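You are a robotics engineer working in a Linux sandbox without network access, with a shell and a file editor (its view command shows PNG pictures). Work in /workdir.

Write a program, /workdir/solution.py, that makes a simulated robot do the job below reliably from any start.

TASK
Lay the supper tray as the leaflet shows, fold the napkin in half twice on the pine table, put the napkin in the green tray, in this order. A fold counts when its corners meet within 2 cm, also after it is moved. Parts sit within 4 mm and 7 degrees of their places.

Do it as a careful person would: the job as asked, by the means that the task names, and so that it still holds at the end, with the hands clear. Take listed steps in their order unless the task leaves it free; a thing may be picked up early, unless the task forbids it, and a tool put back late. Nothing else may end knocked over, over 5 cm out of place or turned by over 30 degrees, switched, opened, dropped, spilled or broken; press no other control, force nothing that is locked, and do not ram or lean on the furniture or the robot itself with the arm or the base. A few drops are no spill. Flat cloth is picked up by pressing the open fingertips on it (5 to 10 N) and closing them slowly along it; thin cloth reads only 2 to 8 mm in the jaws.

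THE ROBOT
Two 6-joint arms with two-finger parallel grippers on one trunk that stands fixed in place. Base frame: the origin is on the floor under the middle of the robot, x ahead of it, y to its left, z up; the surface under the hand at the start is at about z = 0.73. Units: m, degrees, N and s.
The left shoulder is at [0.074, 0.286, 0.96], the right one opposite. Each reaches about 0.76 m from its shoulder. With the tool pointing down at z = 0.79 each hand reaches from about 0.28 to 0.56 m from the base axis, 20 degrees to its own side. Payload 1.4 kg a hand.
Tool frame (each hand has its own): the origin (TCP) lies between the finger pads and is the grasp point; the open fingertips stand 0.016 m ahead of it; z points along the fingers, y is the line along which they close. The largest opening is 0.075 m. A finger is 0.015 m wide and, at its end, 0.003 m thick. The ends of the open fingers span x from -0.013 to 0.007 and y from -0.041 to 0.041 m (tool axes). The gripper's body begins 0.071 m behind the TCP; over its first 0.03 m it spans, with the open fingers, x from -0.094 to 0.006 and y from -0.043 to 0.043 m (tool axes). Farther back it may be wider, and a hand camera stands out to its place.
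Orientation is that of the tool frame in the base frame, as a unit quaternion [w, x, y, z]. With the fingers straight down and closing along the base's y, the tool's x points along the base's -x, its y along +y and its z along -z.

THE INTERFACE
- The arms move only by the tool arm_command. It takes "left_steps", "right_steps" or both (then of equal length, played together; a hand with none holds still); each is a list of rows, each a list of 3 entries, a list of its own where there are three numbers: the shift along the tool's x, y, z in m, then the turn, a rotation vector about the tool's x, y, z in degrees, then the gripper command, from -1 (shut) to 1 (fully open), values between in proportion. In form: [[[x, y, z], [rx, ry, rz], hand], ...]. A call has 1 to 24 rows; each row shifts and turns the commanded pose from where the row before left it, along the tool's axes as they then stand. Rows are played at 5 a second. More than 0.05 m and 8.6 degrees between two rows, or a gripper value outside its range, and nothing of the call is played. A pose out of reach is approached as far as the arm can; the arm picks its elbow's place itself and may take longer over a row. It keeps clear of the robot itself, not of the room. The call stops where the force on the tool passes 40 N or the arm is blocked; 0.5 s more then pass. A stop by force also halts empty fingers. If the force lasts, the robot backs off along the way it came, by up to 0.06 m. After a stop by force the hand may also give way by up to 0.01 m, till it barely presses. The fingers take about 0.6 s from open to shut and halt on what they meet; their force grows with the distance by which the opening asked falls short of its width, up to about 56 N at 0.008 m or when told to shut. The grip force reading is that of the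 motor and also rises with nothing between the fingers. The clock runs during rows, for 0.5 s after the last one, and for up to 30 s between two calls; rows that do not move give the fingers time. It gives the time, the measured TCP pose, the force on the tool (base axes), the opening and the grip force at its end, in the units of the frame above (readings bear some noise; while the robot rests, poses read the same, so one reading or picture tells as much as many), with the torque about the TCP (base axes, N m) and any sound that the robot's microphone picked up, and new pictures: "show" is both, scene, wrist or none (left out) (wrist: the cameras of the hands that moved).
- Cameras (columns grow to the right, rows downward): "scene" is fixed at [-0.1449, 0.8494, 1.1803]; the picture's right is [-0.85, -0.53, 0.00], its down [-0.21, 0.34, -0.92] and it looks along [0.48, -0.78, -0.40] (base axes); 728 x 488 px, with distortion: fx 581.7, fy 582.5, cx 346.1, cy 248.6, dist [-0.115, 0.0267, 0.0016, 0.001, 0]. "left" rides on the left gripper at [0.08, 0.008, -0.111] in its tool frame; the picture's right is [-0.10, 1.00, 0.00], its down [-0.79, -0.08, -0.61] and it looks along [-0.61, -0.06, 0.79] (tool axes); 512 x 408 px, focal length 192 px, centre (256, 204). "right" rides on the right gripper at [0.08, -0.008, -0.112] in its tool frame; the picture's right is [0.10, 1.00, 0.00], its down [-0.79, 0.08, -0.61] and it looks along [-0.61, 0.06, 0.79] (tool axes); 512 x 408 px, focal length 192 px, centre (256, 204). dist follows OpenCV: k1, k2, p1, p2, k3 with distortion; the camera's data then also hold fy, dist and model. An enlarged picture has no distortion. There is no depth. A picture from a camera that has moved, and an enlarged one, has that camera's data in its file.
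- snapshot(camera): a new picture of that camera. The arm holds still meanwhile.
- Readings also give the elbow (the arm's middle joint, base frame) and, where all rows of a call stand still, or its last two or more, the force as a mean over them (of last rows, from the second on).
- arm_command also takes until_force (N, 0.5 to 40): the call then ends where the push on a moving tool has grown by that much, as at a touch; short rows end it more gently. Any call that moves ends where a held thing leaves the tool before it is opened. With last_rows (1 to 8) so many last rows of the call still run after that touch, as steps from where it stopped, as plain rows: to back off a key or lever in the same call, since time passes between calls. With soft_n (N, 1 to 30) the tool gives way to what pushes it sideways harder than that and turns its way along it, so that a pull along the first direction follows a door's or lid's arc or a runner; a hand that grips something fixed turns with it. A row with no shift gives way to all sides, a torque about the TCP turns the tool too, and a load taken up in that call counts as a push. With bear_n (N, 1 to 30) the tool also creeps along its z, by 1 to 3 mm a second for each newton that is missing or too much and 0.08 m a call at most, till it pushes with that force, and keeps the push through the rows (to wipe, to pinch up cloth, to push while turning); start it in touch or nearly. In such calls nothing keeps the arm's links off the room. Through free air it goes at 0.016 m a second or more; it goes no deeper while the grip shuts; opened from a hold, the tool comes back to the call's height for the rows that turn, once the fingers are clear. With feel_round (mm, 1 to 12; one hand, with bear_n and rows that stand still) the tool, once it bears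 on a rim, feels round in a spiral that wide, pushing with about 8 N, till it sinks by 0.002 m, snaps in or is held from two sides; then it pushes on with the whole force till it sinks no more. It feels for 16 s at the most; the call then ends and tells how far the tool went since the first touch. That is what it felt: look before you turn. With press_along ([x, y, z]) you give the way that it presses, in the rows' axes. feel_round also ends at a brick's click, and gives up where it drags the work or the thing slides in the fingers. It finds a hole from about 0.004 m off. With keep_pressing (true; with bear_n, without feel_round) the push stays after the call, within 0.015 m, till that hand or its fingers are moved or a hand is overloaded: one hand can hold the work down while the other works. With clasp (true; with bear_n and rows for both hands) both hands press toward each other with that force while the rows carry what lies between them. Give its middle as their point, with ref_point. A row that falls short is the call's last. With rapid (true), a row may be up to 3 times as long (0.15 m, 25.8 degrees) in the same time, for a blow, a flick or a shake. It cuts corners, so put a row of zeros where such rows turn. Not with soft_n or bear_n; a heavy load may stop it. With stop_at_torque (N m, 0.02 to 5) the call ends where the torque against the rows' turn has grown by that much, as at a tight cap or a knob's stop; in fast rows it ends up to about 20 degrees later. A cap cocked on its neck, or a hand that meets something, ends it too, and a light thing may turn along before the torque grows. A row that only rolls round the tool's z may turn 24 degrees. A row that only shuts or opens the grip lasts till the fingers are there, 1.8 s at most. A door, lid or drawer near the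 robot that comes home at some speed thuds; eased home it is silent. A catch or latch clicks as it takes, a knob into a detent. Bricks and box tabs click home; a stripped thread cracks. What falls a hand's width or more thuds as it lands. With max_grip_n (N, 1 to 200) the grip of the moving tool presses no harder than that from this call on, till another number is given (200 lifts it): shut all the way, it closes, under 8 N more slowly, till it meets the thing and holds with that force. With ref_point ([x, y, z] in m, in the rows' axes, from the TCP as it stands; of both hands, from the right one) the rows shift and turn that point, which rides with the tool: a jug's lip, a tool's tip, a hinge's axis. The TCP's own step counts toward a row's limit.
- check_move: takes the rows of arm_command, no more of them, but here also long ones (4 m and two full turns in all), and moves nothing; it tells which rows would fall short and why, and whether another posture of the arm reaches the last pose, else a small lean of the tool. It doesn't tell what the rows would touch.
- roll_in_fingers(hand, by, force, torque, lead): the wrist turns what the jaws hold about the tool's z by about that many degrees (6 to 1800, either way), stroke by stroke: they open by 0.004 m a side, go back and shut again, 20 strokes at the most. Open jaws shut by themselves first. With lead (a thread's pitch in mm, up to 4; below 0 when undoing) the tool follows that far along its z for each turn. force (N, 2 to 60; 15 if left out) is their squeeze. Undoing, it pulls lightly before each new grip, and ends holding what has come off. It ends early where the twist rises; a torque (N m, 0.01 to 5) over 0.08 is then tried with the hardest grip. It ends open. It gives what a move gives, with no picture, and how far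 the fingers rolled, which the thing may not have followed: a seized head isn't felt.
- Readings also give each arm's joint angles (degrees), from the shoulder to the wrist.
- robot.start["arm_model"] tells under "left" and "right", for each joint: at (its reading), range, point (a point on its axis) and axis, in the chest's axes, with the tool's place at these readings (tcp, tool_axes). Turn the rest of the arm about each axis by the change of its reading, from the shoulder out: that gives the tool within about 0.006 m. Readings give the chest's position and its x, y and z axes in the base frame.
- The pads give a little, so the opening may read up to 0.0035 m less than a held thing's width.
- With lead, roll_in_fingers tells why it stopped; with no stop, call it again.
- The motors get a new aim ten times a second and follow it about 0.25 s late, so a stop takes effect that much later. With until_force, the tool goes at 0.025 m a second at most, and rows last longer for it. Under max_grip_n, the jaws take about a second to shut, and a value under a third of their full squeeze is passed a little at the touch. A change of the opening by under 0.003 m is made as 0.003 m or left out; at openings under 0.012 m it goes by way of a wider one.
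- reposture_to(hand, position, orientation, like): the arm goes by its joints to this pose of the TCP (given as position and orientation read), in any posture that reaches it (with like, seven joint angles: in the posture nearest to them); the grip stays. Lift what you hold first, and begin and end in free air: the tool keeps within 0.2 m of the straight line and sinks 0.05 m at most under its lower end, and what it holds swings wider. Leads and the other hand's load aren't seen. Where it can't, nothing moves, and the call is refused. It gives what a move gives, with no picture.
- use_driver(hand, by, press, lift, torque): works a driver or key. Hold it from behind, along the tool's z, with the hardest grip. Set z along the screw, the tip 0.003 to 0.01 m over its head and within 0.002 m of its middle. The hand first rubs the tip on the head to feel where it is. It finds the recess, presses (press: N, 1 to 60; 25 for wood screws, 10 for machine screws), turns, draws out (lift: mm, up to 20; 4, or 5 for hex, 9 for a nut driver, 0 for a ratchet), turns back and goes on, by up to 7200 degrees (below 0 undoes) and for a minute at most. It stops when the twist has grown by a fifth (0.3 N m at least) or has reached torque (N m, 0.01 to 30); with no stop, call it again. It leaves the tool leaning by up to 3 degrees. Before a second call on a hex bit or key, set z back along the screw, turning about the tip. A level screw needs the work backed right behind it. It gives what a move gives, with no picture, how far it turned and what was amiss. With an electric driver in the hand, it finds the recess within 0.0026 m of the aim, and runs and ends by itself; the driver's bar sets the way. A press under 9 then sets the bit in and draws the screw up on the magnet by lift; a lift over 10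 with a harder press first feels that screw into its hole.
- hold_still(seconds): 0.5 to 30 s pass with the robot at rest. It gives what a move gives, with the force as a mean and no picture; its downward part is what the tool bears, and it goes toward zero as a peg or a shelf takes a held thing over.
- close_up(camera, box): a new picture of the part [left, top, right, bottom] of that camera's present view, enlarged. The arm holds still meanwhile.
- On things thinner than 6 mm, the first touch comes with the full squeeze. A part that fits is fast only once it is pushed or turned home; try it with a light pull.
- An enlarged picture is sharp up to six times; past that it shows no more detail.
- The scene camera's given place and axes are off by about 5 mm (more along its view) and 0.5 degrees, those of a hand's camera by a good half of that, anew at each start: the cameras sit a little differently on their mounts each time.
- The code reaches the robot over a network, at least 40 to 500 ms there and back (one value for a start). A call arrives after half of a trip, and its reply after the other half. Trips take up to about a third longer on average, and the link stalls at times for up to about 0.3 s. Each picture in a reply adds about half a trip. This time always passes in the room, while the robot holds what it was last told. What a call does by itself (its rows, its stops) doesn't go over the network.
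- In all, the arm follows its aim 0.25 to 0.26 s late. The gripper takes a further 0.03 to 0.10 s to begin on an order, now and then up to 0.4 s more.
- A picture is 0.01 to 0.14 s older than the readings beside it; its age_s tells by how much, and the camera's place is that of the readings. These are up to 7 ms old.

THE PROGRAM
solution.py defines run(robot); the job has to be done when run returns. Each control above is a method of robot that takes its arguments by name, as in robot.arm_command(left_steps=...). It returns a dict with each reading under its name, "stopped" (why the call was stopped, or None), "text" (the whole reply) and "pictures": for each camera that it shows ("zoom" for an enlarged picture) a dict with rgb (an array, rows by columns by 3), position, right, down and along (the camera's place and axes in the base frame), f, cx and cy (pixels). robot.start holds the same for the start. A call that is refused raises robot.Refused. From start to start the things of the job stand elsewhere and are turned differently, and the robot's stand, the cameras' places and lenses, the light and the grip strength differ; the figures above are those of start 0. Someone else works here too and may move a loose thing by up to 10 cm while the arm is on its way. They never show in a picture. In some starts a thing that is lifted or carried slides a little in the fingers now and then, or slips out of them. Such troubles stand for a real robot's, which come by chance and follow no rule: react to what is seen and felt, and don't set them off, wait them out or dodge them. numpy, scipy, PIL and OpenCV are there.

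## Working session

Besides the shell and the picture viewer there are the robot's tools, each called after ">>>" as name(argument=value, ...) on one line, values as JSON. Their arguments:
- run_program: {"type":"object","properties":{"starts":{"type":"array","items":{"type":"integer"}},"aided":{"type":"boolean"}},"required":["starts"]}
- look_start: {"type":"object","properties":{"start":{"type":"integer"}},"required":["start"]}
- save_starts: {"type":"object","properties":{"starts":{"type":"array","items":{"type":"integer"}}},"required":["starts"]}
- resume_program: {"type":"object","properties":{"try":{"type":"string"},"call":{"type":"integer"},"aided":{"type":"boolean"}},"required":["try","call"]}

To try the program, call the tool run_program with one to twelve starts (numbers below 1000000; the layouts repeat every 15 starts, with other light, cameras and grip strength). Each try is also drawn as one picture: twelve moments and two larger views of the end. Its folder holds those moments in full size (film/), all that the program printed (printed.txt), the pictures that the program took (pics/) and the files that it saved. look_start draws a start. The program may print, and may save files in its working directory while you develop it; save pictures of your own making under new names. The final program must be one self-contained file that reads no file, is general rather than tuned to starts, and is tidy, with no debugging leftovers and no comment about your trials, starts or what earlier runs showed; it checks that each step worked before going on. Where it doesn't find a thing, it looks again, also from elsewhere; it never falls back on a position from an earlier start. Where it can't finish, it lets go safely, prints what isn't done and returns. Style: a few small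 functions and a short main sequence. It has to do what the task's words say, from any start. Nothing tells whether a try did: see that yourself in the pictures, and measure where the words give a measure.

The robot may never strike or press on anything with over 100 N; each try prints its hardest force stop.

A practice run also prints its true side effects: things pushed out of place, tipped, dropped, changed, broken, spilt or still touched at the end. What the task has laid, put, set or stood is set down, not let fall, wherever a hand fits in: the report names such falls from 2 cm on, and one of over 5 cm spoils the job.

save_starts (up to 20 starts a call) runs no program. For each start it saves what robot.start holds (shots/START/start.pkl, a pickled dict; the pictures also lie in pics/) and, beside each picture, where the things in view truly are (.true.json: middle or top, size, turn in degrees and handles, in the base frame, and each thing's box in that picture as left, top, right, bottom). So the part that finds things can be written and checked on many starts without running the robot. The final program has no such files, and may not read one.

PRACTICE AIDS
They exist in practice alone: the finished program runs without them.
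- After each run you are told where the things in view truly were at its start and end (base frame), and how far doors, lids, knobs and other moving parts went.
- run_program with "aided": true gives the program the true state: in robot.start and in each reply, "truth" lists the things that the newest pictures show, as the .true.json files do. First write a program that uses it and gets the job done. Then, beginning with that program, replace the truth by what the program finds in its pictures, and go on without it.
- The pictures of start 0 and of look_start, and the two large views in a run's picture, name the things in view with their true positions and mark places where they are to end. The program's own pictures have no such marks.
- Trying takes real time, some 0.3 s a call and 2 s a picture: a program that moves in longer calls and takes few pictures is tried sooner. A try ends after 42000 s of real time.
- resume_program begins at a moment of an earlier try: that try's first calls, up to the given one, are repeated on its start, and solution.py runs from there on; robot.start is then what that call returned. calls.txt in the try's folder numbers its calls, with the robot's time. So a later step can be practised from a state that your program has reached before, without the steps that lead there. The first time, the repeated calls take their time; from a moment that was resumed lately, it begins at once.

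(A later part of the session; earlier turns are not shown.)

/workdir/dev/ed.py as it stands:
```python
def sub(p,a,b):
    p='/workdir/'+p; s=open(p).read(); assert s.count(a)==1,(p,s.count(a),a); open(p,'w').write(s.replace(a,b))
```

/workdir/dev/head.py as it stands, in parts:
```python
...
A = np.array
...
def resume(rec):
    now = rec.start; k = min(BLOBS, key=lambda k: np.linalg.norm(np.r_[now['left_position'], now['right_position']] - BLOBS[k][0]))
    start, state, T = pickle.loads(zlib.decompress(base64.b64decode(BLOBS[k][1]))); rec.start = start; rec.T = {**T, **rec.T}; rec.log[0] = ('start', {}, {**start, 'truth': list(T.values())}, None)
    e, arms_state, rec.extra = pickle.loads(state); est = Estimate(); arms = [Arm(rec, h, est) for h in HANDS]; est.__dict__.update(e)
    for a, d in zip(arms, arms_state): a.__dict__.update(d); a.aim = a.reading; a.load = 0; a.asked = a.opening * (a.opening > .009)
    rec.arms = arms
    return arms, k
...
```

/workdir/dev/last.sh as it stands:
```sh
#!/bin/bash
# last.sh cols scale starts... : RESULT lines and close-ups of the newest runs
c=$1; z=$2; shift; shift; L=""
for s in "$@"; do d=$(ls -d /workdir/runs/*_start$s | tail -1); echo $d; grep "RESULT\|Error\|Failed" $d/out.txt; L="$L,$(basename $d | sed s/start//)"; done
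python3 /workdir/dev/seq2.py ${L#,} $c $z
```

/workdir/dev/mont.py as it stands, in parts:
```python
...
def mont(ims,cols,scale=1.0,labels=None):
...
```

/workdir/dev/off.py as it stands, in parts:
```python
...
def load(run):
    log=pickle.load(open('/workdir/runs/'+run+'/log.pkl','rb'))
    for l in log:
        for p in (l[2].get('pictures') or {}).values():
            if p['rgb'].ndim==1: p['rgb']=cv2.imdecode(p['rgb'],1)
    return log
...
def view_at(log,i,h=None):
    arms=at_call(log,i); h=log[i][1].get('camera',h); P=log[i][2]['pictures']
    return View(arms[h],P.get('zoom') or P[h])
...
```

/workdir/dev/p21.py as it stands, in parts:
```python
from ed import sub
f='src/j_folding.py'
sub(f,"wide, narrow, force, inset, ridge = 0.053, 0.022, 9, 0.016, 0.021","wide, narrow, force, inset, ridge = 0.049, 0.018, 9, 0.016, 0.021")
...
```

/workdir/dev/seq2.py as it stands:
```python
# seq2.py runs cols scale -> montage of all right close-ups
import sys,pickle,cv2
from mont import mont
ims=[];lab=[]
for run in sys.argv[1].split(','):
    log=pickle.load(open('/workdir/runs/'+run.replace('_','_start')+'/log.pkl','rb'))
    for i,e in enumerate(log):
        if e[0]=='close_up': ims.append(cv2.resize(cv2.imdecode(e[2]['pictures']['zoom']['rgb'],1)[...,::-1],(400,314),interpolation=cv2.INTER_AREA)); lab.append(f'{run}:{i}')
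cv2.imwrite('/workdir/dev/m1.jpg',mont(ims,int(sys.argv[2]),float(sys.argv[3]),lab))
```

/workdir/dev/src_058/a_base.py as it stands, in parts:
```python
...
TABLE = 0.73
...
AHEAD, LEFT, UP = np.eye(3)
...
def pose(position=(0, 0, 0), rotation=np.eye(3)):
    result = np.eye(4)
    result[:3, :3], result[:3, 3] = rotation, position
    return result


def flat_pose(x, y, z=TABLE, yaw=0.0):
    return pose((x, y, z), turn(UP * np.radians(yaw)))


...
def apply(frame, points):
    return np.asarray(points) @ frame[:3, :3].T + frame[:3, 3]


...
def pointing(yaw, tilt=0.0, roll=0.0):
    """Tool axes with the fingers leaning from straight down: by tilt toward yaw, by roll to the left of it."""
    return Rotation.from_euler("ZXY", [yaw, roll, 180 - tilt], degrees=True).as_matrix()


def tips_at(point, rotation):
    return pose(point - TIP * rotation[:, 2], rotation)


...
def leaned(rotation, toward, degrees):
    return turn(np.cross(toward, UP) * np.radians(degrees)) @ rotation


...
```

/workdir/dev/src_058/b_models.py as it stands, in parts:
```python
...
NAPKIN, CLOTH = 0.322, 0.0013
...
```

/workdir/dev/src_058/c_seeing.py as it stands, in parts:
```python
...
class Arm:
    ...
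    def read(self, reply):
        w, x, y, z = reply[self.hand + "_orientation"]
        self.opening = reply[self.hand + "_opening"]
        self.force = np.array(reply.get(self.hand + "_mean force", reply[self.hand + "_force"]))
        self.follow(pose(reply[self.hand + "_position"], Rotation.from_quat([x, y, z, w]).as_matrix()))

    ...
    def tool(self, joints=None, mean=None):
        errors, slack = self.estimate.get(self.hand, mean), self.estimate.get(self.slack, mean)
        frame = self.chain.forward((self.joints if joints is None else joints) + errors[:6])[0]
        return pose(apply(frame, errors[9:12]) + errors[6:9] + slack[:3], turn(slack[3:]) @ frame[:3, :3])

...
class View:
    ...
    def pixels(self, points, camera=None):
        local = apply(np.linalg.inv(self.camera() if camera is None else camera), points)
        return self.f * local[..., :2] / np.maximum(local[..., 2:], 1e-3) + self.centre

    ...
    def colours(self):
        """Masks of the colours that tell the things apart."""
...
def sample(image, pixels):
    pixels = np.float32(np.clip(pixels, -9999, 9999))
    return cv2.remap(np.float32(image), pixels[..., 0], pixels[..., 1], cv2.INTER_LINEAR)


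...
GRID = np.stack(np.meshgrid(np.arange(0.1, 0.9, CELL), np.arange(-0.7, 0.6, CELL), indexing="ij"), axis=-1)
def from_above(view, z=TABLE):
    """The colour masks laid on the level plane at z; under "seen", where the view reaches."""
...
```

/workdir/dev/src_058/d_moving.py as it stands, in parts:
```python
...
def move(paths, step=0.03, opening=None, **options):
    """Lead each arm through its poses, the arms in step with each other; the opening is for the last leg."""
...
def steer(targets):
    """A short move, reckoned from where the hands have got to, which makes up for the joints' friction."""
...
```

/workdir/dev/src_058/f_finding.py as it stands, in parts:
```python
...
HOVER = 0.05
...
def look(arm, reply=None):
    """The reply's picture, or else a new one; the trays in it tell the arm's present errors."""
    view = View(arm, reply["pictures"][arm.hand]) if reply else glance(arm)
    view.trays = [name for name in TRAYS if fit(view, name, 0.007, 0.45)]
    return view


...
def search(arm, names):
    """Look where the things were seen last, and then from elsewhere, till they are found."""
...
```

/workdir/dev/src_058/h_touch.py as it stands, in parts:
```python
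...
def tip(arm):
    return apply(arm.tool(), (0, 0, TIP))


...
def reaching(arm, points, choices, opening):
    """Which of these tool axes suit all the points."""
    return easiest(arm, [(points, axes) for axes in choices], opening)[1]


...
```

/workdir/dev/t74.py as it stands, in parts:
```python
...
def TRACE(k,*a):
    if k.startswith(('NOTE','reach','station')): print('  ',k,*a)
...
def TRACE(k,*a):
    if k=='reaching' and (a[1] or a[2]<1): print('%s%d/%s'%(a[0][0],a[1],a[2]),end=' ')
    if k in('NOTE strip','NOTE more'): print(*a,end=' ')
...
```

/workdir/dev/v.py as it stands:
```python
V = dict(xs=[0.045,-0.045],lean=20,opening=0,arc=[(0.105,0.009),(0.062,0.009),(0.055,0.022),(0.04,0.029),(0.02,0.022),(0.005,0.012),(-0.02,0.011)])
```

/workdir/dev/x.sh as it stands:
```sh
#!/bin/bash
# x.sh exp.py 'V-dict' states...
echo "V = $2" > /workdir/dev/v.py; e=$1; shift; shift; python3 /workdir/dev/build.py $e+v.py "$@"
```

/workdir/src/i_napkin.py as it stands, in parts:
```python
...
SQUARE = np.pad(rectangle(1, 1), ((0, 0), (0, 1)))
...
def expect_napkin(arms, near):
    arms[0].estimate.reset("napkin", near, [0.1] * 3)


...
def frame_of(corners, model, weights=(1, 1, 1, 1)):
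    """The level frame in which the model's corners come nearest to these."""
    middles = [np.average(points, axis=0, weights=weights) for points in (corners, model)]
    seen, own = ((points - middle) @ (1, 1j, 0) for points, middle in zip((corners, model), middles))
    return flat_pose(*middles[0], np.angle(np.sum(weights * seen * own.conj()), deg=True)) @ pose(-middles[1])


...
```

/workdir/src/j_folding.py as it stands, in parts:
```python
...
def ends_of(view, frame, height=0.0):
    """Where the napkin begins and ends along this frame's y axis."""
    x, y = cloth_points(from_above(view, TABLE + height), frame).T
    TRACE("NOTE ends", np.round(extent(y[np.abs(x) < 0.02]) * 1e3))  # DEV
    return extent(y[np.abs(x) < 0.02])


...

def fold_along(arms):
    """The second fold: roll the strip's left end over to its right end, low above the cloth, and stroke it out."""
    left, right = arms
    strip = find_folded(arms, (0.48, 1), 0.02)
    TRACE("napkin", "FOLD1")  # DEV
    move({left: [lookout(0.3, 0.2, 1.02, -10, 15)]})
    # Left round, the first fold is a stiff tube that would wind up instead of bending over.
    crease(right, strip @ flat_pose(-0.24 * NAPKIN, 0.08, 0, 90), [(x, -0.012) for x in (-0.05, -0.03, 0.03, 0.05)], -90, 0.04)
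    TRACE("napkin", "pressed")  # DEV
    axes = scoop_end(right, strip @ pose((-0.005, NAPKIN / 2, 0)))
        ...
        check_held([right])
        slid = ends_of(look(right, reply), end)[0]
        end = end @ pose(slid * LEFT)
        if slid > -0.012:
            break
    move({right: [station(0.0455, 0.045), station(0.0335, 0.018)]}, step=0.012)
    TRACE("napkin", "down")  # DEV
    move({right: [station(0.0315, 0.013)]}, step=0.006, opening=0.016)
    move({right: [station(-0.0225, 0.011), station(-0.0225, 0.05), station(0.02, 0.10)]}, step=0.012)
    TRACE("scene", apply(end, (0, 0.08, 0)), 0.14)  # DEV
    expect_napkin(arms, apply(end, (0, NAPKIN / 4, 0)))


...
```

View /workdir/dev/m1.jpg

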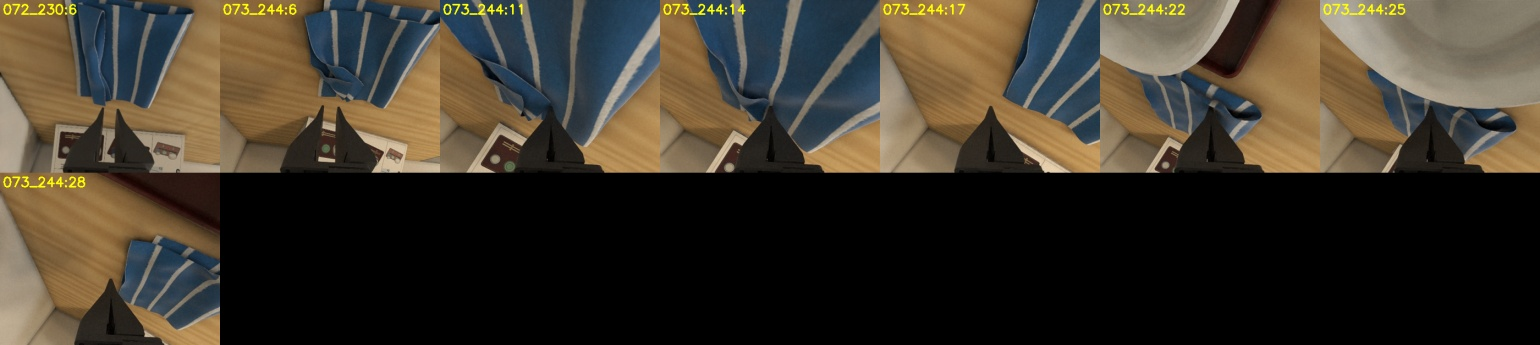

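```bash
cd /workdir && sed -n '/^def sample/,/^def outline_edges\|^def fit/p' src/c_seeing.py | head -75; sed -n '/^def from_above/,$p' src/c_seeing.py; cat dev/off.py
```

```text
def sample(image, pixels):
    pixels = np.float32(np.clip(pixels, -9999, 9999))
    return cv2.remap(np.float32(image), pixels[..., 0], pixels[..., 1], cv2.INTER_LINEAR)


def find_edge(view, edge, camera, reach, clear):
    """Search across an edge for its step in colour: its points in view, their pixels, normals, success.

    The camera's pose is given in the frame of the thing.
    """
    points, directions, shown = edge.seen_from(camera)
    pixels, rows = view.pixels(points, camera), np.arange(len(points))
    along = unit(view.pixels(points + 1e-4 * directions, camera) - pixels)
    normals = along[:, ::-1] * [-1, 1]
    scale = view.f / np.linalg.norm(points - camera[:3, 3], axis=1)
    offsets = np.outer(np.maximum(reach * scale, 2.5), np.linspace(-1.25, 1.25, 51))
    lines = pixels[:, None] + offsets[..., None] * normals[:, None]
    profile = np.mean([sample(view.rgb, lines + aside * along[:, None]) for aside in (-1.5, 0, 1.5)], axis=0)
    spacing = np.median(offsets[:, 1] - offsets[:, 0])
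    blur = max(1.0, 0.8 / spacing)
    drop = -ndimage.gaussian_filter1d(CONTRAST[edge.colour](*np.moveaxis(profile, -1, 0)), blur, order=1)
    drop *= 2.5 * blur / (profile.mean(axis=(1, 2))[:, None] + 20)
    merit = drop * np.exp(-np.linspace(-1, 1, 51) ** 2)
    peaks = (merit == ndimage.maximum_filter1d(merit, 5)) & (drop > 0.04)
    best = 5 + np.argmax((merit * peaks)[:, 5:-5], axis=1)
    found = peaks[rows, best]
    free = sample(clear, lines) > 0.99
    seen = free[:, 20:31].all(axis=1) & shown
    found &= free[rows, best - 4] & free[rows, best + 4]
    return [a[seen] for a in (points, lines[rows, best], normals / np.hypot(1, 0.0008 * scale)[:, None], found)]


def unhidden(view, name):
    """1 where neither the gripper nor a vessel hides this thing."""
    estimate, clear = view.arm.estimate, view.open_pixels()

    def distance(thing):
        return np.linalg.norm(estimate.get(thing)[:2] - view.camera()[:2, 3])

    for other in VESSELS.keys() & estimate.slots.keys() - {name}:
        outline = view.pixels(apply(estimate.where(other), BODIES[other]))
        if np.abs(outline).max() < 1e4 and (name not in VESSELS or distance(other) < distance(name) + 0.03):
            cv2.fillConvexPoly(clear, cv2.convexHull(np.int32(outline)), 0)
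    return clear


def fit(view, name, reach=0.005, least=0.55, mean=None, edges=None):
def from_above(view, z=TABLE):
    """The colour masks laid on the level plane at z; under "seen", where the view reaches."""
    pixels = view.pixels(np.dstack([GRID, np.full(GRID.shape[:2], z)]))
    seen = sample(view.open_pixels(), pixels) > 0.99
    masks = {name: seen & (sample(mask, pixels) > 0.5) for name, mask in view.colours().items()}
    masks["cloth"] &= sample(cv2.erode(unhidden(view, "napkin"), None), pixels) > 0.99
    return {"seen": seen, "rgb": sample(view.rgb, pixels), **masks}


def stencil(outlines, yaw, margin):
    """Grid masks of some convex outlines turned by yaw, and of a band round them."""
    size = int((np.linalg.norm(np.concatenate(outlines), axis=1).max() + margin) / CELL) + 2
    inside = np.zeros((2 * size + 1, 2 * size + 1), np.uint8)
    for outline in outlines:
        cells = outline[:, :2] @ flat_pose(0, 0, 0, yaw)[:2, :2].T / CELL + size
        cv2.fillConvexPoly(inside, np.int32(cells[:, ::-1].round()), 1)
    distance = cv2.distanceTransform(1 - inside, cv2.DIST_L2, 3) * CELL
    return np.float32(inside), np.float32((distance > 0.4 * margin) & (distance < margin))


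def best_match(mask, around, seen, outlines, yaws=(0,), margin=0.02):
    """Where the outlines are filled by one mask and surrounded by the other: (score, x, y, yaw)."""
    def share(image, kernel):
        total, visible = (cv2.filter2D(np.float32(a), -1, kernel, borderType=cv2.BORDER_CONSTANT)
                          for a in (image & seen, seen))
        return total / np.maximum(visible, 0.6 * kernel.sum())

    matches = []
    for yaw in yaws:
        inside, band = stencil(outlines, yaw, margin)
        score = share(mask, inside) * share(around, band)
        score = cv2.GaussianBlur(score, (0, 0), 2)
        cell = np.unravel_index(score.argmax(), score.shape)
        matches.append((score[cell], *GRID[cell], yaw))
    return max(matches)


"""offline helpers: exec the sources, draw fits"""
import glob,pickle,sys,time,json
from mont import mont
SHOWN=[];VERB=[True]
def TRACE(kind,*a):
    if kind=='fit':
        view,name,mean,points,pixels,found,matched,res=a
        TRACE.last=(name,len(found),int(found.sum()),int(matched),round(float(np.median(abs(res))),2))
        if VERB[0]: print('   fit',*TRACE.last)
        if not hasattr(view,'im'): view.im=cv2.resize(np.uint8(np.clip(view.rgb[...,::-1],0,255)),None,fx=2,fy=2,interpolation=cv2.INTER_CUBIC); SHOWN.append(view.im)
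        u=view.pixels(apply(view.arm.estimate.where(name,mean),points),view.camera(mean))
        for p,q,f in zip(u,pixels,found):
            cv2.circle(view.im,tuple(np.int32(p*2+1).tolist()),2 if view.f<250 else 5,(255,255,0) if f else (255,0,255),-1)
            if f: cv2.circle(view.im,tuple(np.int32(q*2+1).tolist()),1,(0,0,255),-1)
    elif VERB[0]: print('  ',kind,*a)
for f in sorted(glob.glob('/workdir/src/*.py')): exec(compile(open(f).read(),f,'exec'))
np.set_printoptions(linewidth=200,suppress=True,precision=4)
A=np.array
def load(run):
    log=pickle.load(open('/workdir/runs/'+run+'/log.pkl','rb'))
    for l in log:
        for p in (l[2].get('pictures') or {}).values():
            if p['rgb'].ndim==1: p['rgb']=cv2.imdecode(p['rgb'],1)
    return log
def arm_str(a):
    e=a.estimate.get(a.hand); return ' '.join(str(np.round(v,1)) for v in(np.degrees(e[:6]),e[6:9]*1e3,e[9:12]*1e3,e[12:15]*1e3,np.degrees(e[15:])))
class Replay:
    class Refused(Exception): pass
    def __init__(s,log): s.log=log; s.i=0; s.start=log[0][2]
    def __getattr__(s,n):
        def f(**k):
            s.i+=1; assert s.log[s.i][0]==n,(s.i,n,s.log[s.i][0]); return s.log[s.i][2]
        return f
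def at_call(log,i):
    """arms in the state before call i, then having read its reply"""
    e,st,extra=pickle.loads(log[i][3]); est=Estimate(); r=Replay(log); r.i=i; arms={h:Arm(r,h,est) for h in HANDS}; est.__dict__.update(e)
    for a,d in zip(arms.values(),st):
        a.__dict__.update(d)
        if a.hand+'_position' in log[i][2]: a.read(log[i][2])
    return arms
def view_at(log,i,h=None):
    arms=at_call(log,i); h=log[i][1].get('camera',h); P=log[i][2]['pictures']
    return View(arms[h],P.get('zoom') or P[h])
def truth_at(log,i):
    T={}
    for l in log[:i+1]:
        st=[t for t in l[2].get('truth') or [] if t['name']=='long chopstick']
        if st: T['sticks']=st
        for t in l[2].get('truth') or []: T[t['name']]=t
    return T
```

```bash
cd /workdir/dev && sed -n '/def colours/,/^def sample/p' ../src/c_seeing.py; grep -n "^CELL\|^GRID" ../src/*.py; cat > t107.py <<'EOF'
from off import *
import re
VERB[0]=False
def stripe(view,end):
    white=from_above(view,TABLE+4*CLOTH)['white']
    x,y=((GRID[white]-end[:2,3])@end[:2,:2]).T
    best=0
    for skew in (-.12,-.06,0,.06,.12):
        for line in np.arange(.022,.064,.002):
            on=(np.abs(y-skew*x-line)<.004)&(np.abs(x)<.06)
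            best=max(best,len(np.unique(np.floor(x[on]/.01)))/12)
    return best
ims=[];lab=[]
for g in sys.argv[1:]:
  for d in sorted(glob.glob('/workdir/runs/%s_start*'%g)):
    t=open(d+'/out.txt').read(); m=re.search(r'napkin FOLD2 (\[\[.*\]\])',t)
    if not m: continue
    c=re.search(r"#(\d+) t=\S+ \{'show': 'wrist'\}",t[m.end():])
    if not c: continue
    i=int(c[1]); log=load(d.split('/')[-1])
    if 'right' not in log[i][2]['pictures']: continue
    v=view_at(log,i,'right')
    cs=np.array(eval(re.findall(r'corners (\[\[.*?\]\])',t[:m.start()])[-1]))/1e3
    end=frame_of(np.c_[cs,np.full(4,TABLE)],SQUARE*(.48,.51,0)*NAPKIN/2)@pose(-NAPKIN/4*LEFT)
    try: end=end@pose(ends_of(v,end)[0]*LEFT)
    except Failed: pass
    print(d.split('start')[-1],'%.2f'%stripe(v,end),end='; ')
    G=apply(end,np.stack(np.meshgrid(np.arange(.1,-.1,-.001),np.arange(.18,-.02,-.001),[.005],indexing='ij'),-1)[:,:,0]); px=v.pixels(G)
    im=np.uint8(np.clip(sample(v.rgb,px)[...,::-1],0,255)); im[sample(v.colours()['white'],px)>.5]=(0,0,255); ims.append(im); lab.append(d.split('start')[-1])
cv2.imwrite('m1.jpg',mont(ims,10,.75,lab))
EOF
python3 t107.py 036 038 042 058
```

```text
    def colours(self):
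        """Masks of the colours that tell the things apart."""
        warm, tint = hues(self.rgb)
        lit = self.rgb.max(axis=2) > 30
        woody = lit & (np.abs(tint) < 0.13) & (warm > 0.25)
        wood = np.median(warm[woody]) if woody.mean() > 0.05 else PINE_WARMTH
        blue = ndimage.binary_opening(lit & (warm < wood - 0.52) & (tint < -0.16))
        return {
            "red": lit & (tint > 0.25),
            "brown": (tint > 0.14) & (warm > 0.1),
            "green": lit & (tint < -0.16) & (warm > -0.04),
            "blue": blue,
            "cloth": lit & (warm < wood - 0.45) & (self.rgb[..., 2] > 1.18 * self.rgb[..., 0]),
            "navy": (warm < wood - 0.48) & ~ndimage.binary_dilation(blue, iterations=4),
            "wood": woody & (warm > wood - 0.14),
            "white": (np.abs(tint) < 0.1) & (warm > -0.1) & (warm < wood - 0.2) & (self.rgb[..., 1] > 70),
        }


def sample(image, pixels):
../src/c_seeing.py:259:CELL = 0.002
../src/c_seeing.py:260:GRID = np.stack(np.meshgrid(np.arange(0.1, 0.9, CELL), np.arange(-0.7, 0.6, CELL), indexing="ij"), axis=-1)
180 1.00; 181 1.00; 182 1.00; 184 1.00; 185 1.00; 186 1.00; 187 1.00; 189 1.00; 190 0.83; 191 1.00; 196 1.00; 197 1.00; 198 1.00; 200 0.92; 201 1.00; 203 1.00; 205 1.00; 207 1.00; 208 1.00; 209 1.00; 210 1.00; 211 1.00; 212 1.00; 213 1.00; 216 0.83; 218 1.00; 219 1.00; 220 0.92; 223 1.00; 227 1.00; 229 1.00; 230 0.75; 231 1.00; 234 1.00; 235 1.00; 237 1.00; 242 1.00; 244 0.83; 245 1.00; 250 0.75; 257 1.00; 
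```

View /workdir/dev/m1.jpg

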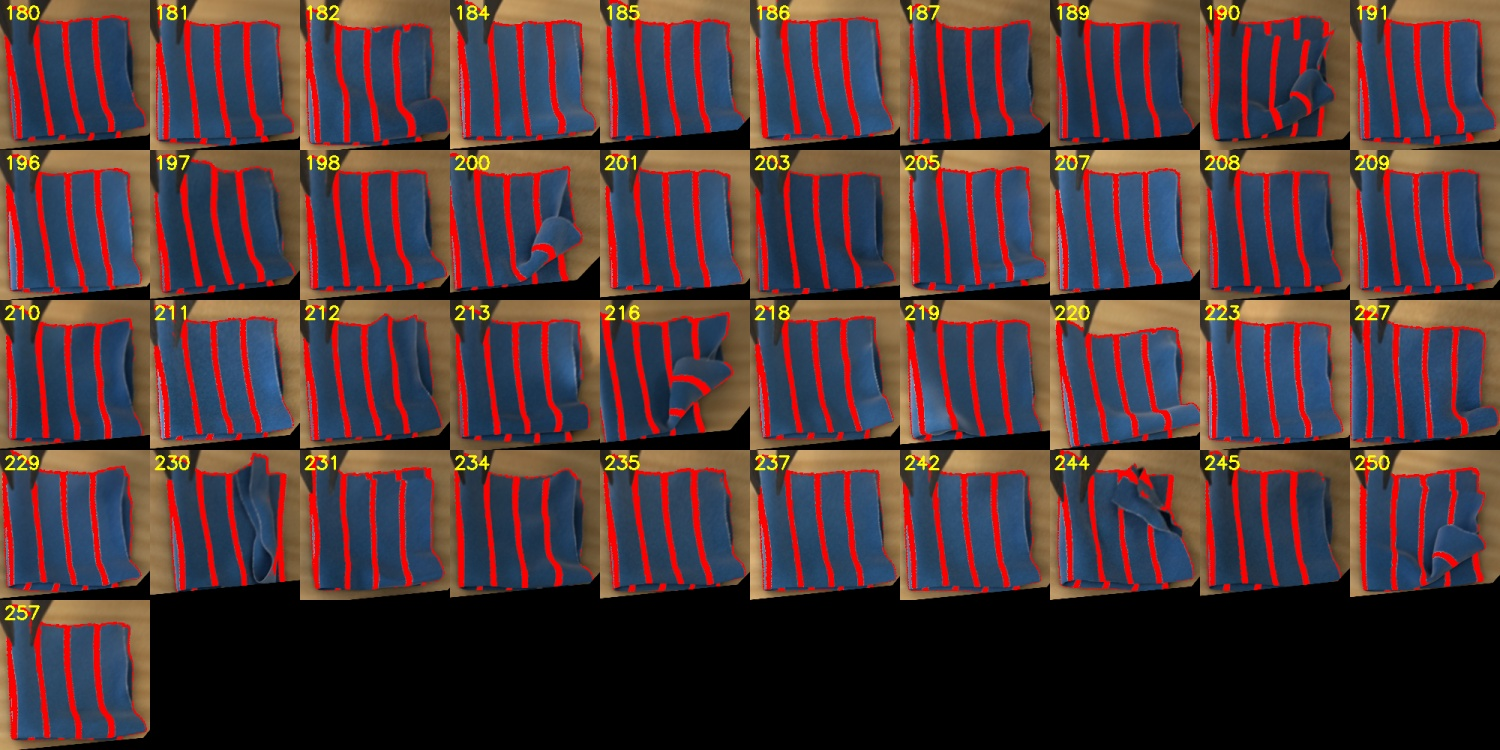

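```bash
cd /workdir
cat > dev/p22.py <<'EOF'
from ed import sub
f='src/j_folding.py'
sub(f,'''def fold_along(arms):
''','''def stripe_gaps(view, end):
    """Where along this frame's x axis the stripe next to the napkin's open end is covered or bent."""
    x, y = ((GRID[from_above(view, TABLE + 4 * CLOTH)["white"]] - end[:2, 3]) @ end[:2, :2]).T
    bins, lines = np.linspace(-0.06, 0.06, 16), []
    for skew in (-0.1, -0.05, 0, 0.05, 0.1):
        cells = np.histogram2d(x, y - skew * x, (bins, np.linspace(0.018, 0.066, 13)))[0]
        lines += list((cells[:, 1:] + cells[:, :-1]).T > 0)
    return bins[1:][~max(lines, key=np.sum)] - 0.004


def lay_wings(arm, end):
    """Where a corner of the top layer stays turned back, hook a finger under it and tip it over; the end's frame."""
    arc = np.array([(0.03, 0.105, 0.06), (0.03, 0.105, 0.011), (0.04, 0.062, 0.01), (0.045, 0.055, 0.022),
                    (0.047, 0.04, 0.029), (0.05, 0.02, 0.022), (0.05, 0.005, 0.012), (0.05, -0.02, 0.011),
                    (0.05, -0.02, 0.06)])
    choices = [leaned(pointing(0, tilt), -LEFT, lean) for lean in (20, 10, 0) for tilt in (20, 15, 25, 30, 10, 35, 5)]
    side = 0
    for _ in range(4):
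        above = apply(end, (0, 0.04, 0.04))
        axes = reaching(arm, [above + HOVER * UP], [end[:3, :3] @ pointing(0, tilt) for tilt in (20, 25, 30)], 0.016)
        view = look(arm, move({arm: [tips_at(above + HOVER * UP, axes)]}, opening=0.016, show="wrist"))
        end = end @ pose(ends_of(view, end)[0] * LEFT)
        gaps = stripe_gaps(view, end)
        TRACE("NOTE gaps", np.round(gaps * 1e3))  # DEV
        TRACE("napkin", "wings")  # DEV
        if not len(gaps):
            break
        side = -side if side and np.ptp(gaps) > 0.06 else np.copysign(1, gaps.mean())
        points = apply(end, arc * (side, 1, 1))
        axes = reaching(arm, points, [end[:3, :3] @ choice for choice in choices], 0)
        way = [tips_at(point, axes) for point in points]
        move({arm: way[:1]}, opening=0.0)
        move({arm: way[1:2]}, step=0.012)
        steer({arm: way[1]})
        move({arm: way[2:]}, step=0.008)
    return end


def fold_along(arms):
''')
sub(f,'''    move({right: [station(-0.0225, 0.011), station(-0.0225, 0.05), station(0.02, 0.10)]}, step=0.012)
    TRACE("scene", apply(end, (0, 0.08, 0)), 0.14)  # DEV
    expect_napkin(arms, apply(end, (0, NAPKIN / 4, 0)))
''','''    move({right: [station(-0.0225, 0.011), station(-0.0225, 0.06)]}, step=0.012)
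    expect_napkin(arms, apply(lay_wings(right, end), (0, NAPKIN / 4, 0)))
    TRACE("scene", apply(end, (0, 0.08, 0)), 0.14)  # DEV
''')
EOF
PYTHONPATH=dev python3 dev/p22.py; cat > dev/e38.py <<'EOF'
def main(r):
    arms, k = resume(r); left, right = arms
    c = A(r.T['napkin']['own_corners']); u = V['yaw'][k]
    here = right.tool(); base = flat_pose(*tip(right)[:2], TABLE, u) @ pose((0, -0.0335, 0))
    def station(y, height): return tips_at(apply(base, (0, y, height)), here[:3, :3])
    move({right: [station(0.0315, 0.013)]}, step=0.006, opening=0.016)
    move({right: [station(-0.0225, 0.011), station(-0.0225, 0.06)]}, step=0.012)
    real = stripe_gaps
    def spy(view, end):
        g = real(view, end); r.close_up(camera='right', box=[76, 0, 436, 283])
        d = apply(np.linalg.inv(base), r.T['napkin']['own_corners']) * 1e3
        print('RESULT', np.round(g * 1e3), 'c0', np.round(d[0]), *['c%d %s' % (i, np.round(d[i] - d[0])) for i in (1, 2)], r.T['napkin']['top_z'])
        return g
    globals()['stripe_gaps'] = spy
    lay_wings(right, base)
EOF
grep -h "NOTE strip \[" runs/042_start216/out.txt runs/038_start200/out.txt runs/058_start250/out.txt | tail -6; cd dev; ./x.sh e38.py "dict(yaw={230:10.5,244:11.2,250:12,216:8,200:11})" 058_230:342 058_244:430 058_250:281 042_216:307 038_200:258
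```

```text
   NOTE strip [ 0.2   -0.132] 7
   NOTE strip [ 0.202 -0.138] 6
   NOTE strip [ 0.208 -0.14 ] 11
   NOTE strip [ 0.208 -0.138] 11
   NOTE strip [ 0.208 -0.138] 11
   NOTE strip [ 0.186 -0.134] 12
1959 lines
```

>>> resume_program(try="058_start230", call=342, aided=true)

```text
start 230: the program ran to its end; ended at 588 s after 30 calls; force stops 0; side effects: none; picture: runs/074_start230/film.png
truly, at the start (base frame, m): rice bowl middle [0.551, -0.182, 0.757], turned -3.0 degrees; relish dish middle [0.693, -0.255, 0.743], turned -23.0 degrees; tea cup middle [0.689, -0.398, 0.759], turned 164.0 degrees; long chopstick middle [0.317, 0.026, 0.747], turned 75.0 degrees; long chopstick middle [0.354, 0.016, 0.747], turned 75.0 degrees; napkin middle [0.565, 0.021, 0.73], its own corners [[0.734, -0.143, 0.731], [0.727, 0.179, 0.731], [0.404, 0.177, 0.731], [0.412, -0.144, 0.731]], 100% lying open; pine table top [0.648, -0.01, 0.73], turned 90.0 degrees; basket top [0.406, 0.296, 0.735], turned -75.0 degrees; chopstick stand middle [0.335, 0.021, 0.736], turned -105.0 degrees; supper tray middle [0.383, -0.285, 0.742], turned -90.0 degrees; green tray middle [0.406, 0.296, 0.745], turned -75.0 degrees
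truly, at the end (base frame, m): rice bowl middle [0.407, -0.207, 0.762], turned 0.0 degrees; relish dish middle [0.414, -0.303, 0.748], turned 37.0 degrees; tea cup middle [0.412, -0.378, 0.764], turned 149.0 degrees; long chopstick middle [0.332, -0.282, 0.753], turned 91.0 degrees; long chopstick middle [0.323, -0.283, 0.753], turned 90.0 degrees; napkin middle [0.604, -0.295, 0.734], its own corners [[0.705, -0.338, 0.731], [0.708, -0.341, 0.732], [0.702, -0.335, 0.734], [0.696, -0.332, 0.731]], 28% lying open; pine table top [0.648, -0.01, 0.73], turned 90.0 degrees; basket top [0.406, 0.296, 0.735], turned -75.0 degrees; supper tray middle [0.383, -0.285, 0.742], turned -90.0 degrees; green tray middle [0.406, 0.296, 0.745], turned -75.0 degrees; chopstick stand middle [0.335, 0.021, 0.736], turned -105.0 degrees; supper tray leaflet middle [0.897, -0.178, 0.863], turned -81.0 degrees
```

>>> resume_program(try="038_start200", call=258, aided=true)

```text
start 200: the program ran to its end; ended at 484 s after 30 calls; force stops 0; side effects: none; picture: runs/075_start200/film.png
truly, at the start (base frame, m): rice bowl middle [0.551, -0.182, 0.757], turned -3.0 degrees; relish dish middle [0.693, -0.255, 0.743], turned -23.0 degrees; tea cup middle [0.689, -0.398, 0.759], turned 164.0 degrees; long chopstick middle [0.317, 0.026, 0.747], turned 75.0 degrees; long chopstick middle [0.354, 0.016, 0.747], turned 75.0 degrees; napkin middle [0.565, 0.021, 0.73], its own corners [[0.734, -0.143, 0.731], [0.727, 0.179, 0.731], [0.404, 0.177, 0.731], [0.412, -0.144, 0.731]], 100% lying open; pine table top [0.648, -0.01, 0.73], turned 90.0 degrees; basket top [0.406, 0.296, 0.735], turned -75.0 degrees; supper tray middle [0.383, -0.285, 0.742],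 turned -90.0 degrees; chopstick stand middle [0.335, 0.021, 0.736], turned -105.0 degrees; green tray middle [0.406, 0.296, 0.745], turned -75.0 degrees
truly, at the end (base frame, m): rice bowl middle [0.406, -0.206, 0.762], turned -1.0 degrees; relish dish middle [0.415, -0.302, 0.748], turned -9.0 degrees; tea cup middle [0.411, -0.379, 0.764], turned 149.0 degrees; long chopstick middle [0.332, -0.284, 0.753], turned 90.0 degrees; long chopstick middle [0.323, -0.284, 0.753], turned 90.0 degrees; napkin middle [0.591, -0.259, 0.734], its own corners [[0.698, -0.285, 0.732], [0.699, -0.292, 0.733], [0.692, -0.287, 0.735], [0.688, -0.284, 0.731]], 28% lying open; pine table top [0.648, -0.01, 0.73], turned 90.0 degrees; basket top [0.406, 0.296, 0.735], turned -75.0 degrees; supper tray leaflet middle [0.897, -0.178, 0.863], turned -81.0 degrees; supper tray middle [0.383, -0.285, 0.742], turned -90.0 degrees; green tray middle [0.406, 0.296, 0.745], turned -75.0 degrees; chopstick stand middle [0.335, 0.021, 0.736], turned -105.0 degrees
```

```bash
cd /workdir/dev && ./last.sh 4 0.7 230 200
```

```text
/workdir/runs/074_start230
RESULT [ 0.  8. 16. 24. 32.] c0 [ 71. -54.   1.] c1 [-15.  76.  22.] c2 [-13.  78.  14.] 0.759
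RESULT [-48. -40. -24. -16.] c0 [ 71. -54.   1.] c1 [-1. -4.  1.] c2 [-9. 72. 15.] 0.762
RESULT [-56.  56.] c0 [ 79. -55.   1.] c1 [ 2. -3.  1.] c2 [-1.  3.  3.] 0.75
RESULT [-56.  48.  56.] c0 [ 79. -55.   1.] c1 [ 2. -3.  1.] c2 [-1.  3.  3.] 0.75
/workdir/runs/075_start200
RESULT [-32. -24. -16.  -8.] c0 [ 65. -13.   2.] c1 [-3. -6.  0.] c2 [-9.  5. 10.] 0.766
RESULT [-56. -48.] c0 [ 76. -12.   2.] c1 [-1. -6.  1.] c2 [-6.  1.  3.] 0.752
RESULT [-24. -16.  -8.   0.   8.  16.] c0 [ 80. -12.   2.] c1 [-0. -6.  1.] c2 [-6.  0.  3.] 0.752
RESULT [-24. -16.  -8.   0.   8.  56.] c0 [ 81. -11.   2.] c1 [-0. -7.  1.] c2 [-6. -1.  3.] 0.752
```

View /workdir/dev/m1.jpg

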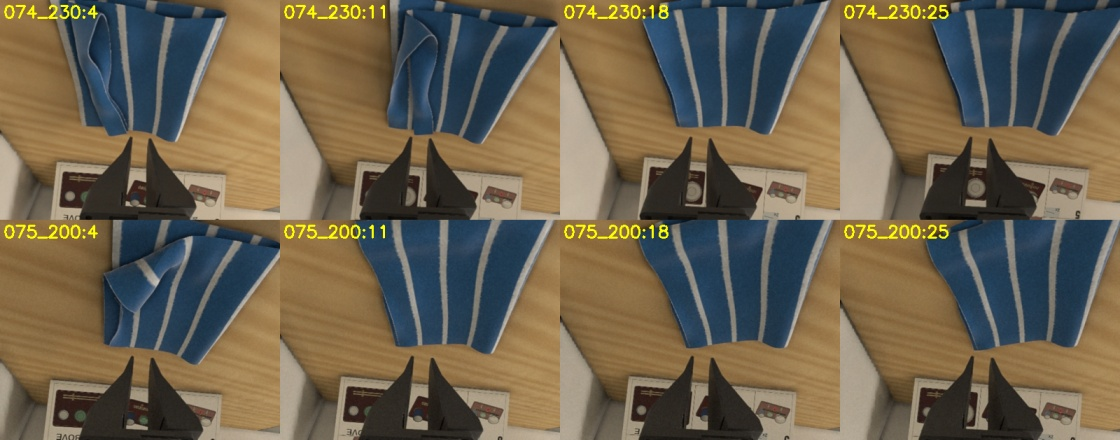

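```bash
cd /workdir/dev
python3 - <<'EOF'
from ed import sub
sub('src/j_folding.py',"for skew in (-0.1, -0.05, 0, 0.05, 0.1):","for skew in np.arange(-0.25, 0.26, 0.05):")
EOF
cat > t108.py <<'EOF'
import glob,re,ast,numpy as np,sys
for g in sys.argv[1:]:
  for d in sorted(glob.glob('/workdir/runs/%s_start*'%g)):
    t=open(d+'/out.txt').read(); s=int(d.split('start')[-1]); m=re.search('napkin creased',t)
    if not m: continue
    cs=np.array(eval(re.findall(r'corners (\[\[.*?\]\])',t[:m.start()])[-1]))/1e3; e=cs[:2].mean(0); u=cs[0]+cs[3]-cs[1]-cs[2]
    r=re.search(r'reaching left (\S+) (\S+)',t[m.end():]); more=re.search(r'NOTE more (\d)',t[m.end():]); h=re.findall(r'HELD (\d\S*)',t[m.end():])
    tr=re.search(r'napkin TRAY (\[\[.*\]\])',t); mm=0
    if tr: c=np.array(ast.literal_eval(tr[1])); mm=np.linalg.norm(c[:,None]-c,axis=2).max()*1e3
    print(s,'L%d'%(s%15),e.round(3),'yaw %.0f'%np.degrees(np.arctan2(u[1],u[0])),'d %.3f'%np.linalg.norm(e-[.074,.286]),'choice',r[1],r[2],'more',more and more[1],h,'%.0f'%mm)
EOF
python3 t108.py 038 042 058 | sort -k8,8
```

```text
201 L6 [ 0.535 -0.14 ] yaw 4 d 0.628 choice 3 1 more 8 ['2.1'] 18
196 L1 [ 0.49 -0.13] yaw 3 d 0.589 choice 0 1 more 8 ['0.0', '0.0', '0.0', '0.0', '0.0', '0.0'] 0
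197 L2 [ 0.541 -0.134] yaw 5 d 0.628 choice 1 0.92 more 8 ['2.3'] 58
198 L3 [ 0.492 -0.129] yaw 1 d 0.589 choice 0 1 more 8 ['2.0'] 14
200 L5 [ 0.595 -0.138] yaw 6 d 0.672 choice 5 0.31 more 4 ['2.3'] 15
203 L8 [ 0.494 -0.127] yaw 2 d 0.589 choice 0 1 more 8 ['2.0'] 17
205 L10 [ 0.566 -0.128] yaw 13 d 0.643 choice 2 1 more 8 ['1.9'] 15
207 L12 [ 0.484 -0.133] yaw 1 d 0.587 choice 0 1 more 8 ['2.0'] 17
208 L13 [ 0.492 -0.128] yaw 4 d 0.588 choice 0 1 more 8 ['2.0'] 16
209 L14 [ 0.522 -0.126] yaw 8 d 0.609 choice 0 1 more 8 ['2.1'] 15
210 L0 [ 0.536 -0.116] yaw 8 d 0.613 choice 1 1 more 8 ['2.0'] 15
211 L1 [ 0.488 -0.127] yaw 1 d 0.584 choice 0 1 more 8 ['2.0'] 15
212 L2 [ 0.532 -0.136] yaw 2 d 0.623 choice 1 1 more 8 ['1.7'] 22
213 L3 [ 0.486 -0.126] yaw 2 d 0.583 choice 0 1 more 8 ['1.1'] 19
216 L6 [ 0.536 -0.146] yaw -6 d 0.632 choice 4 1 more 4 ['2.3'] 40
218 L8 [ 0.48  -0.129] yaw -1 d 0.580 choice 0 1 more 8 ['2.1'] 18
219 L9 [ 0.589 -0.148] yaw 14 d 0.673 choice 0 -4.09 more 4 ['1.4'] 21
220 L10 [ 0.57  -0.127] yaw 11 d 0.645 choice 3 1 more 8 ['0.0', '0.0', '1.2'] 22
223 L13 [ 0.486 -0.128] yaw 2 d 0.585 choice 0 1 more 8 ['2.0'] 15
227 L2 [ 0.53  -0.147] yaw 7 d 0.628 choice 1 1 more 8 ['2.1'] 34
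229 L4 [ 0.571 -0.138] yaw 14 d 0.653 choice 2 1 more 8 ['1.7'] 17
230 L5 [ 0.594 -0.191] yaw 13 d 0.705 choice 0 -4.09 more None [] 0
231 L6 [ 0.524 -0.129] yaw 3 d 0.612 choice 3 0.92 more 8 ['1.5'] 28
234 L9 [ 0.586 -0.128] yaw 13 d 0.658 choice 8 1 more 4 ['2.4'] 22
235 L10 [ 0.574 -0.139] yaw 12 d 0.656 choice 6 0.98 more 8 ['2.0'] 15
237 L12 [ 0.48  -0.118] yaw -1 d 0.572 choice 0 1 more 8 ['2.1'] 14
242 L2 [ 0.533 -0.136] yaw 6 d 0.623 choice 2 1 more 8 ['1.9'] 19
244 L4 [ 0.565 -0.132] yaw 15 d 0.645 choice 1 0.82 more 8 ['0.0', '0.0', '0.0', '0.0', '0.0', '0.0'] 0
245 L5 [ 0.592 -0.143] yaw 14 d 0.672 choice 0 -4.09 more 4 ['1.9'] 20
250 L10 [ 0.552 -0.124] yaw 11 d 0.630 choice 2 0.84 more 8 ['2.1'] 36
257 L2 [ 0.532 -0.135] yaw 4 d 0.622 choice 2 1 more 8 ['1.7'] 13
```

```bash
cd /workdir/dev && cat > t109.py <<'EOF'
import glob,re,ast,numpy as np,sys
for g in sys.argv[1:]:
  for d in sorted(glob.glob('/workdir/runs/%s_start*'%g)):
    t=open(d+'/out.txt').read(); s=int(d.split('start')[-1])
    def get(tag,k=-1):
        a=re.findall(r'napkin %s (\[\[.*\]\])'%tag,t)
        return np.array(ast.literal_eval(a[k]))*1e3 if a else None
    if get('TRAY') is None: continue
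    f1=get('FOLD1',0); u=(f1[1]-f1[0])/np.linalg.norm(f1[1]-f1[0])
    def rel(c,u=u):
        R=np.array([[u[1],-u[0],0],[u[0],u[1],0],[0,0,1]]); return ' '.join('%d,%d,%d'%tuple((R@(c[i]-c[0])).round()) for i in (1,2,3)).ljust(26)
    gy=float(re.findall(r'fit . green tray.*\[ *\S+ +\S+ +(\S+) *\]',t)[-1]); a=np.radians(gy); tr=get('TRAY')
    D=np.linalg.norm(tr[:,None]-tr,axis=2); i,j=np.unravel_index(D.argmax(),D.shape)
    print(s,'L%-2d'%(s%15),'f2',rel(get('FOLD2',0)),'cr',rel(get('creased')),'held',rel(get('held')),re.findall(r'HELD (\d\S*)',t)[-1],'tray',rel(tr,np.array([-np.sin(a),np.cos(a)])),'%.0f c%d%d'%(D.max(),i,j))
EOF
python3 t109.py 038 042 058
```

```text
197 L2  f2 10,-2,0 9,9,1 -38,8,0      cr 7,-1,1 8,12,1 -39,6,0      held 7,-1,0 12,16,1 -39,6,0     2.3 tray 7,4,0 13,24,1 -40,2,0      58 c23
198 L3  f2 4,-2,0 -1,7,4 -20,26,-1    cr 3,0,0 -1,11,3 -22,24,-1    held 3,0,0 -1,10,3 -22,24,-1    2.0 tray 1,4,1 -3,13,3 -8,7,0       14 c02
200 L5  f2 -3,-7,-1 -10,5,12 -7,6,-1  cr -3,-3,1 -10,10,3 -7,6,-1   held -4,-1,2 -10,11,3 -7,6,-1   2.3 tray -4,1,2 -10,11,3 -7,7,0     15 c02
201 L6  f2 0,-8,0 1,4,2 -15,4,0       cr 1,-3,1 4,12,2 -15,3,0      held 2,-3,1 4,12,2 -15,3,0      2.1 tray 0,1,1 0,14,1 -14,4,-1      18 c23
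203 L8  f2 3,-6,0 1,7,3 -8,10,0       cr 5,0,1 6,13,3 -9,10,0       held 5,0,1 6,14,3 -9,9,0        2.0 tray 3,4,1 3,17,2 -9,10,0       17 c02
205 L10 f2 6,4,3 0,9,5 -11,3,0        cr 5,6,3 1,15,4 -10,4,0       held 6,6,3 1,15,4 -10,4,0       1.9 tray 4,7,1 -2,15,3 -10,4,0      15 c02
207 L12 f2 5,-4,1 2,7,8 -5,9,0        cr 5,-1,2 3,14,6 -5,8,0       held 4,0,2 1,15,6 -6,9,0        2.0 tray 4,3,1 3,16,3 -5,11,0       17 c02
208 L13 f2 8,0,1 4,10,3 -7,9,0        cr 6,3,1 3,16,3 -8,9,0        held 6,3,1 3,16,2 -8,8,0        2.0 tray 4,5,1 3,16,2 -7,9,0        16 c02
209 L14 f2 6,-3,2 3,8,6 -7,5,0        cr 6,2,1 4,11,5 -8,5,0        held 6,2,1 3,11,5 -8,5,0        2.1 tray 6,4,1 3,14,4 -7,6,0        15 c02
210 L0  f2 0,-7,1 -2,8,15 -5,11,0     cr -1,2,1 -3,15,13 -5,11,0    held 0,1,1 -2,14,12 -4,11,0     2.0 tray 0,4,1 0,14,5 -3,11,0       15 c02
211 L1  f2 6,-5,2 5,6,3 -2,8,0        cr 6,0,1 6,13,3 -3,8,0        held 6,0,1 7,13,3 -3,8,0        2.0 tray 1,3,0 1,15,1 -3,10,-1      15 c02
212 L2  f2 -1,-10,0 -3,13,12 -3,14,0  cr 2,-6,0 0,14,10 -3,15,0     held 3,-6,0 -1,14,10 -3,15,0    1.7 tray 2,3,1 -1,21,5 -6,14,0      22 c02
213 L3  f2 6,-3,1 0,9,4 -8,8,0        cr 6,2,1 0,14,3 -8,8,0        held 6,1,1 0,13,3 -8,8,0        1.1 tray 4,3,1 0,19,3 -8,9,0        19 c02
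216 L6  f2 -6,-33,0 -16,-32,16 -8,12,0 cr -5,-33,0 -9,-27,13 -8,12,0 held -6,-34,0 -9,-28,13 -8,12,0 2.3 tray 0,-28,0 1,-18,2 -9,11,0    40 c13
218 L8  f2 8,-1,1 1,7,3 0,8,0         cr 7,2,1 2,12,3 -1,9,0        held 7,1,1 2,12,3 -1,9,0        2.1 tray 5,7,1 0,17,3 -3,11,0       18 c02
219 L9  f2 6,-7,1 5,-2,3 -2,7,0       cr 8,-4,2 8,1,3 0,8,0         held 8,-4,2 8,1,3 -2,7,0        1.4 tray 8,2,1 12,17,2 0,9,0        21 c02
220 L10 f2 5,-8,0 -7,9,4 -12,31,-1    cr 9,-4,0 -2,10,5 -12,31,-1   held 8,-3,0 -3,10,5 -13,32,-1   1.2 tray 4,3,0 -3,22,-1 -2,17,-6    22 c02
223 L13 f2 4,-5,1 2,5,3 -4,7,0        cr 3,0,2 2,11,3 -5,7,0        held 3,0,1 2,11,3 -5,7,0        2.0 tray 4,5,1 3,15,2 -4,9,0        15 c02
227 L2  f2 -2,-34,-1 -10,-35,3 -8,9,-1 cr 0,-28,-1 -8,-28,0 -8,8,-1  held -1,-28,-1 -8,-28,-1 -8,9,-1 2.1 tray -1,-26,-1 -7,-26,0 -9,7,-1 34 c13
229 L4  f2 2,-5,1 -2,13,13 -6,8,0     cr 2,-4,1 0,15,13 -7,9,0      held 3,-4,1 0,15,13 -6,8,0      1.7 tray 5,0,2 1,16,3 -6,9,0        17 c12
231 L6  f2 -5,11,2 -26,5,8 -7,21,0    cr -5,10,2 -25,5,6 -8,21,0    held -5,10,2 -25,5,6 -8,21,0    1.5 tray -6,19,2 -25,12,3 -11,21,0  28 c02
234 L9  f2 -7,-7,0 -10,12,9 -5,11,0   cr -7,-1,1 -11,17,5 -6,11,0   held -7,0,1 -11,18,5 -6,11,0    2.4 tray -8,2,1 -12,18,2 -7,10,-1   22 c02
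235 L10 f2 5,0,1 3,9,3 -3,8,0         cr 3,3,1 2,14,3 -3,8,0        held 2,3,1 2,13,3 -3,8,0        2.0 tray 2,5,0 0,15,2 -2,8,-1       15 c02
237 L12 f2 1,-6,1 -2,2,3 -4,6,0       cr 2,-1,2 0,9,3 -4,6,0        held 2,-2,2 0,8,3 -4,6,0        2.1 tray 1,4,1 -2,13,3 -5,9,0       14 c02
242 L2  f2 -1,-10,0 -1,3,7 -7,14,0    cr 3,-6,0 2,5,5 -7,14,0       held 3,-6,0 2,5,5 -7,14,0       1.9 tray 2,-1,1 4,18,3 -8,15,0      19 c12
245 L5  f2 1,-3,1 4,12,4 -5,7,0       cr 1,1,1 3,17,4 -5,8,0        held 1,0,1 3,16,4 -5,7,0        1.9 tray 0,5,0 4,20,2 -5,10,-1      20 c02
250 L10 f2 -9,1,1 -45,0,10 -8,17,0    cr -9,1,1 -37,7,4 -7,17,0     held -9,2,1 -38,7,4 -7,17,0     2.1 tray -8,3,1 -35,8,3 -5,18,0     36 c02
257 L2  f2 -4,-9,0 -7,2,2 -5,6,-1     cr -4,-5,1 -8,4,3 -5,5,-1     held -5,-6,1 -8,4,3 -6,5,-1     1.7 tray -5,-2,2 -6,10,3 -8,7,0     13 c02
```

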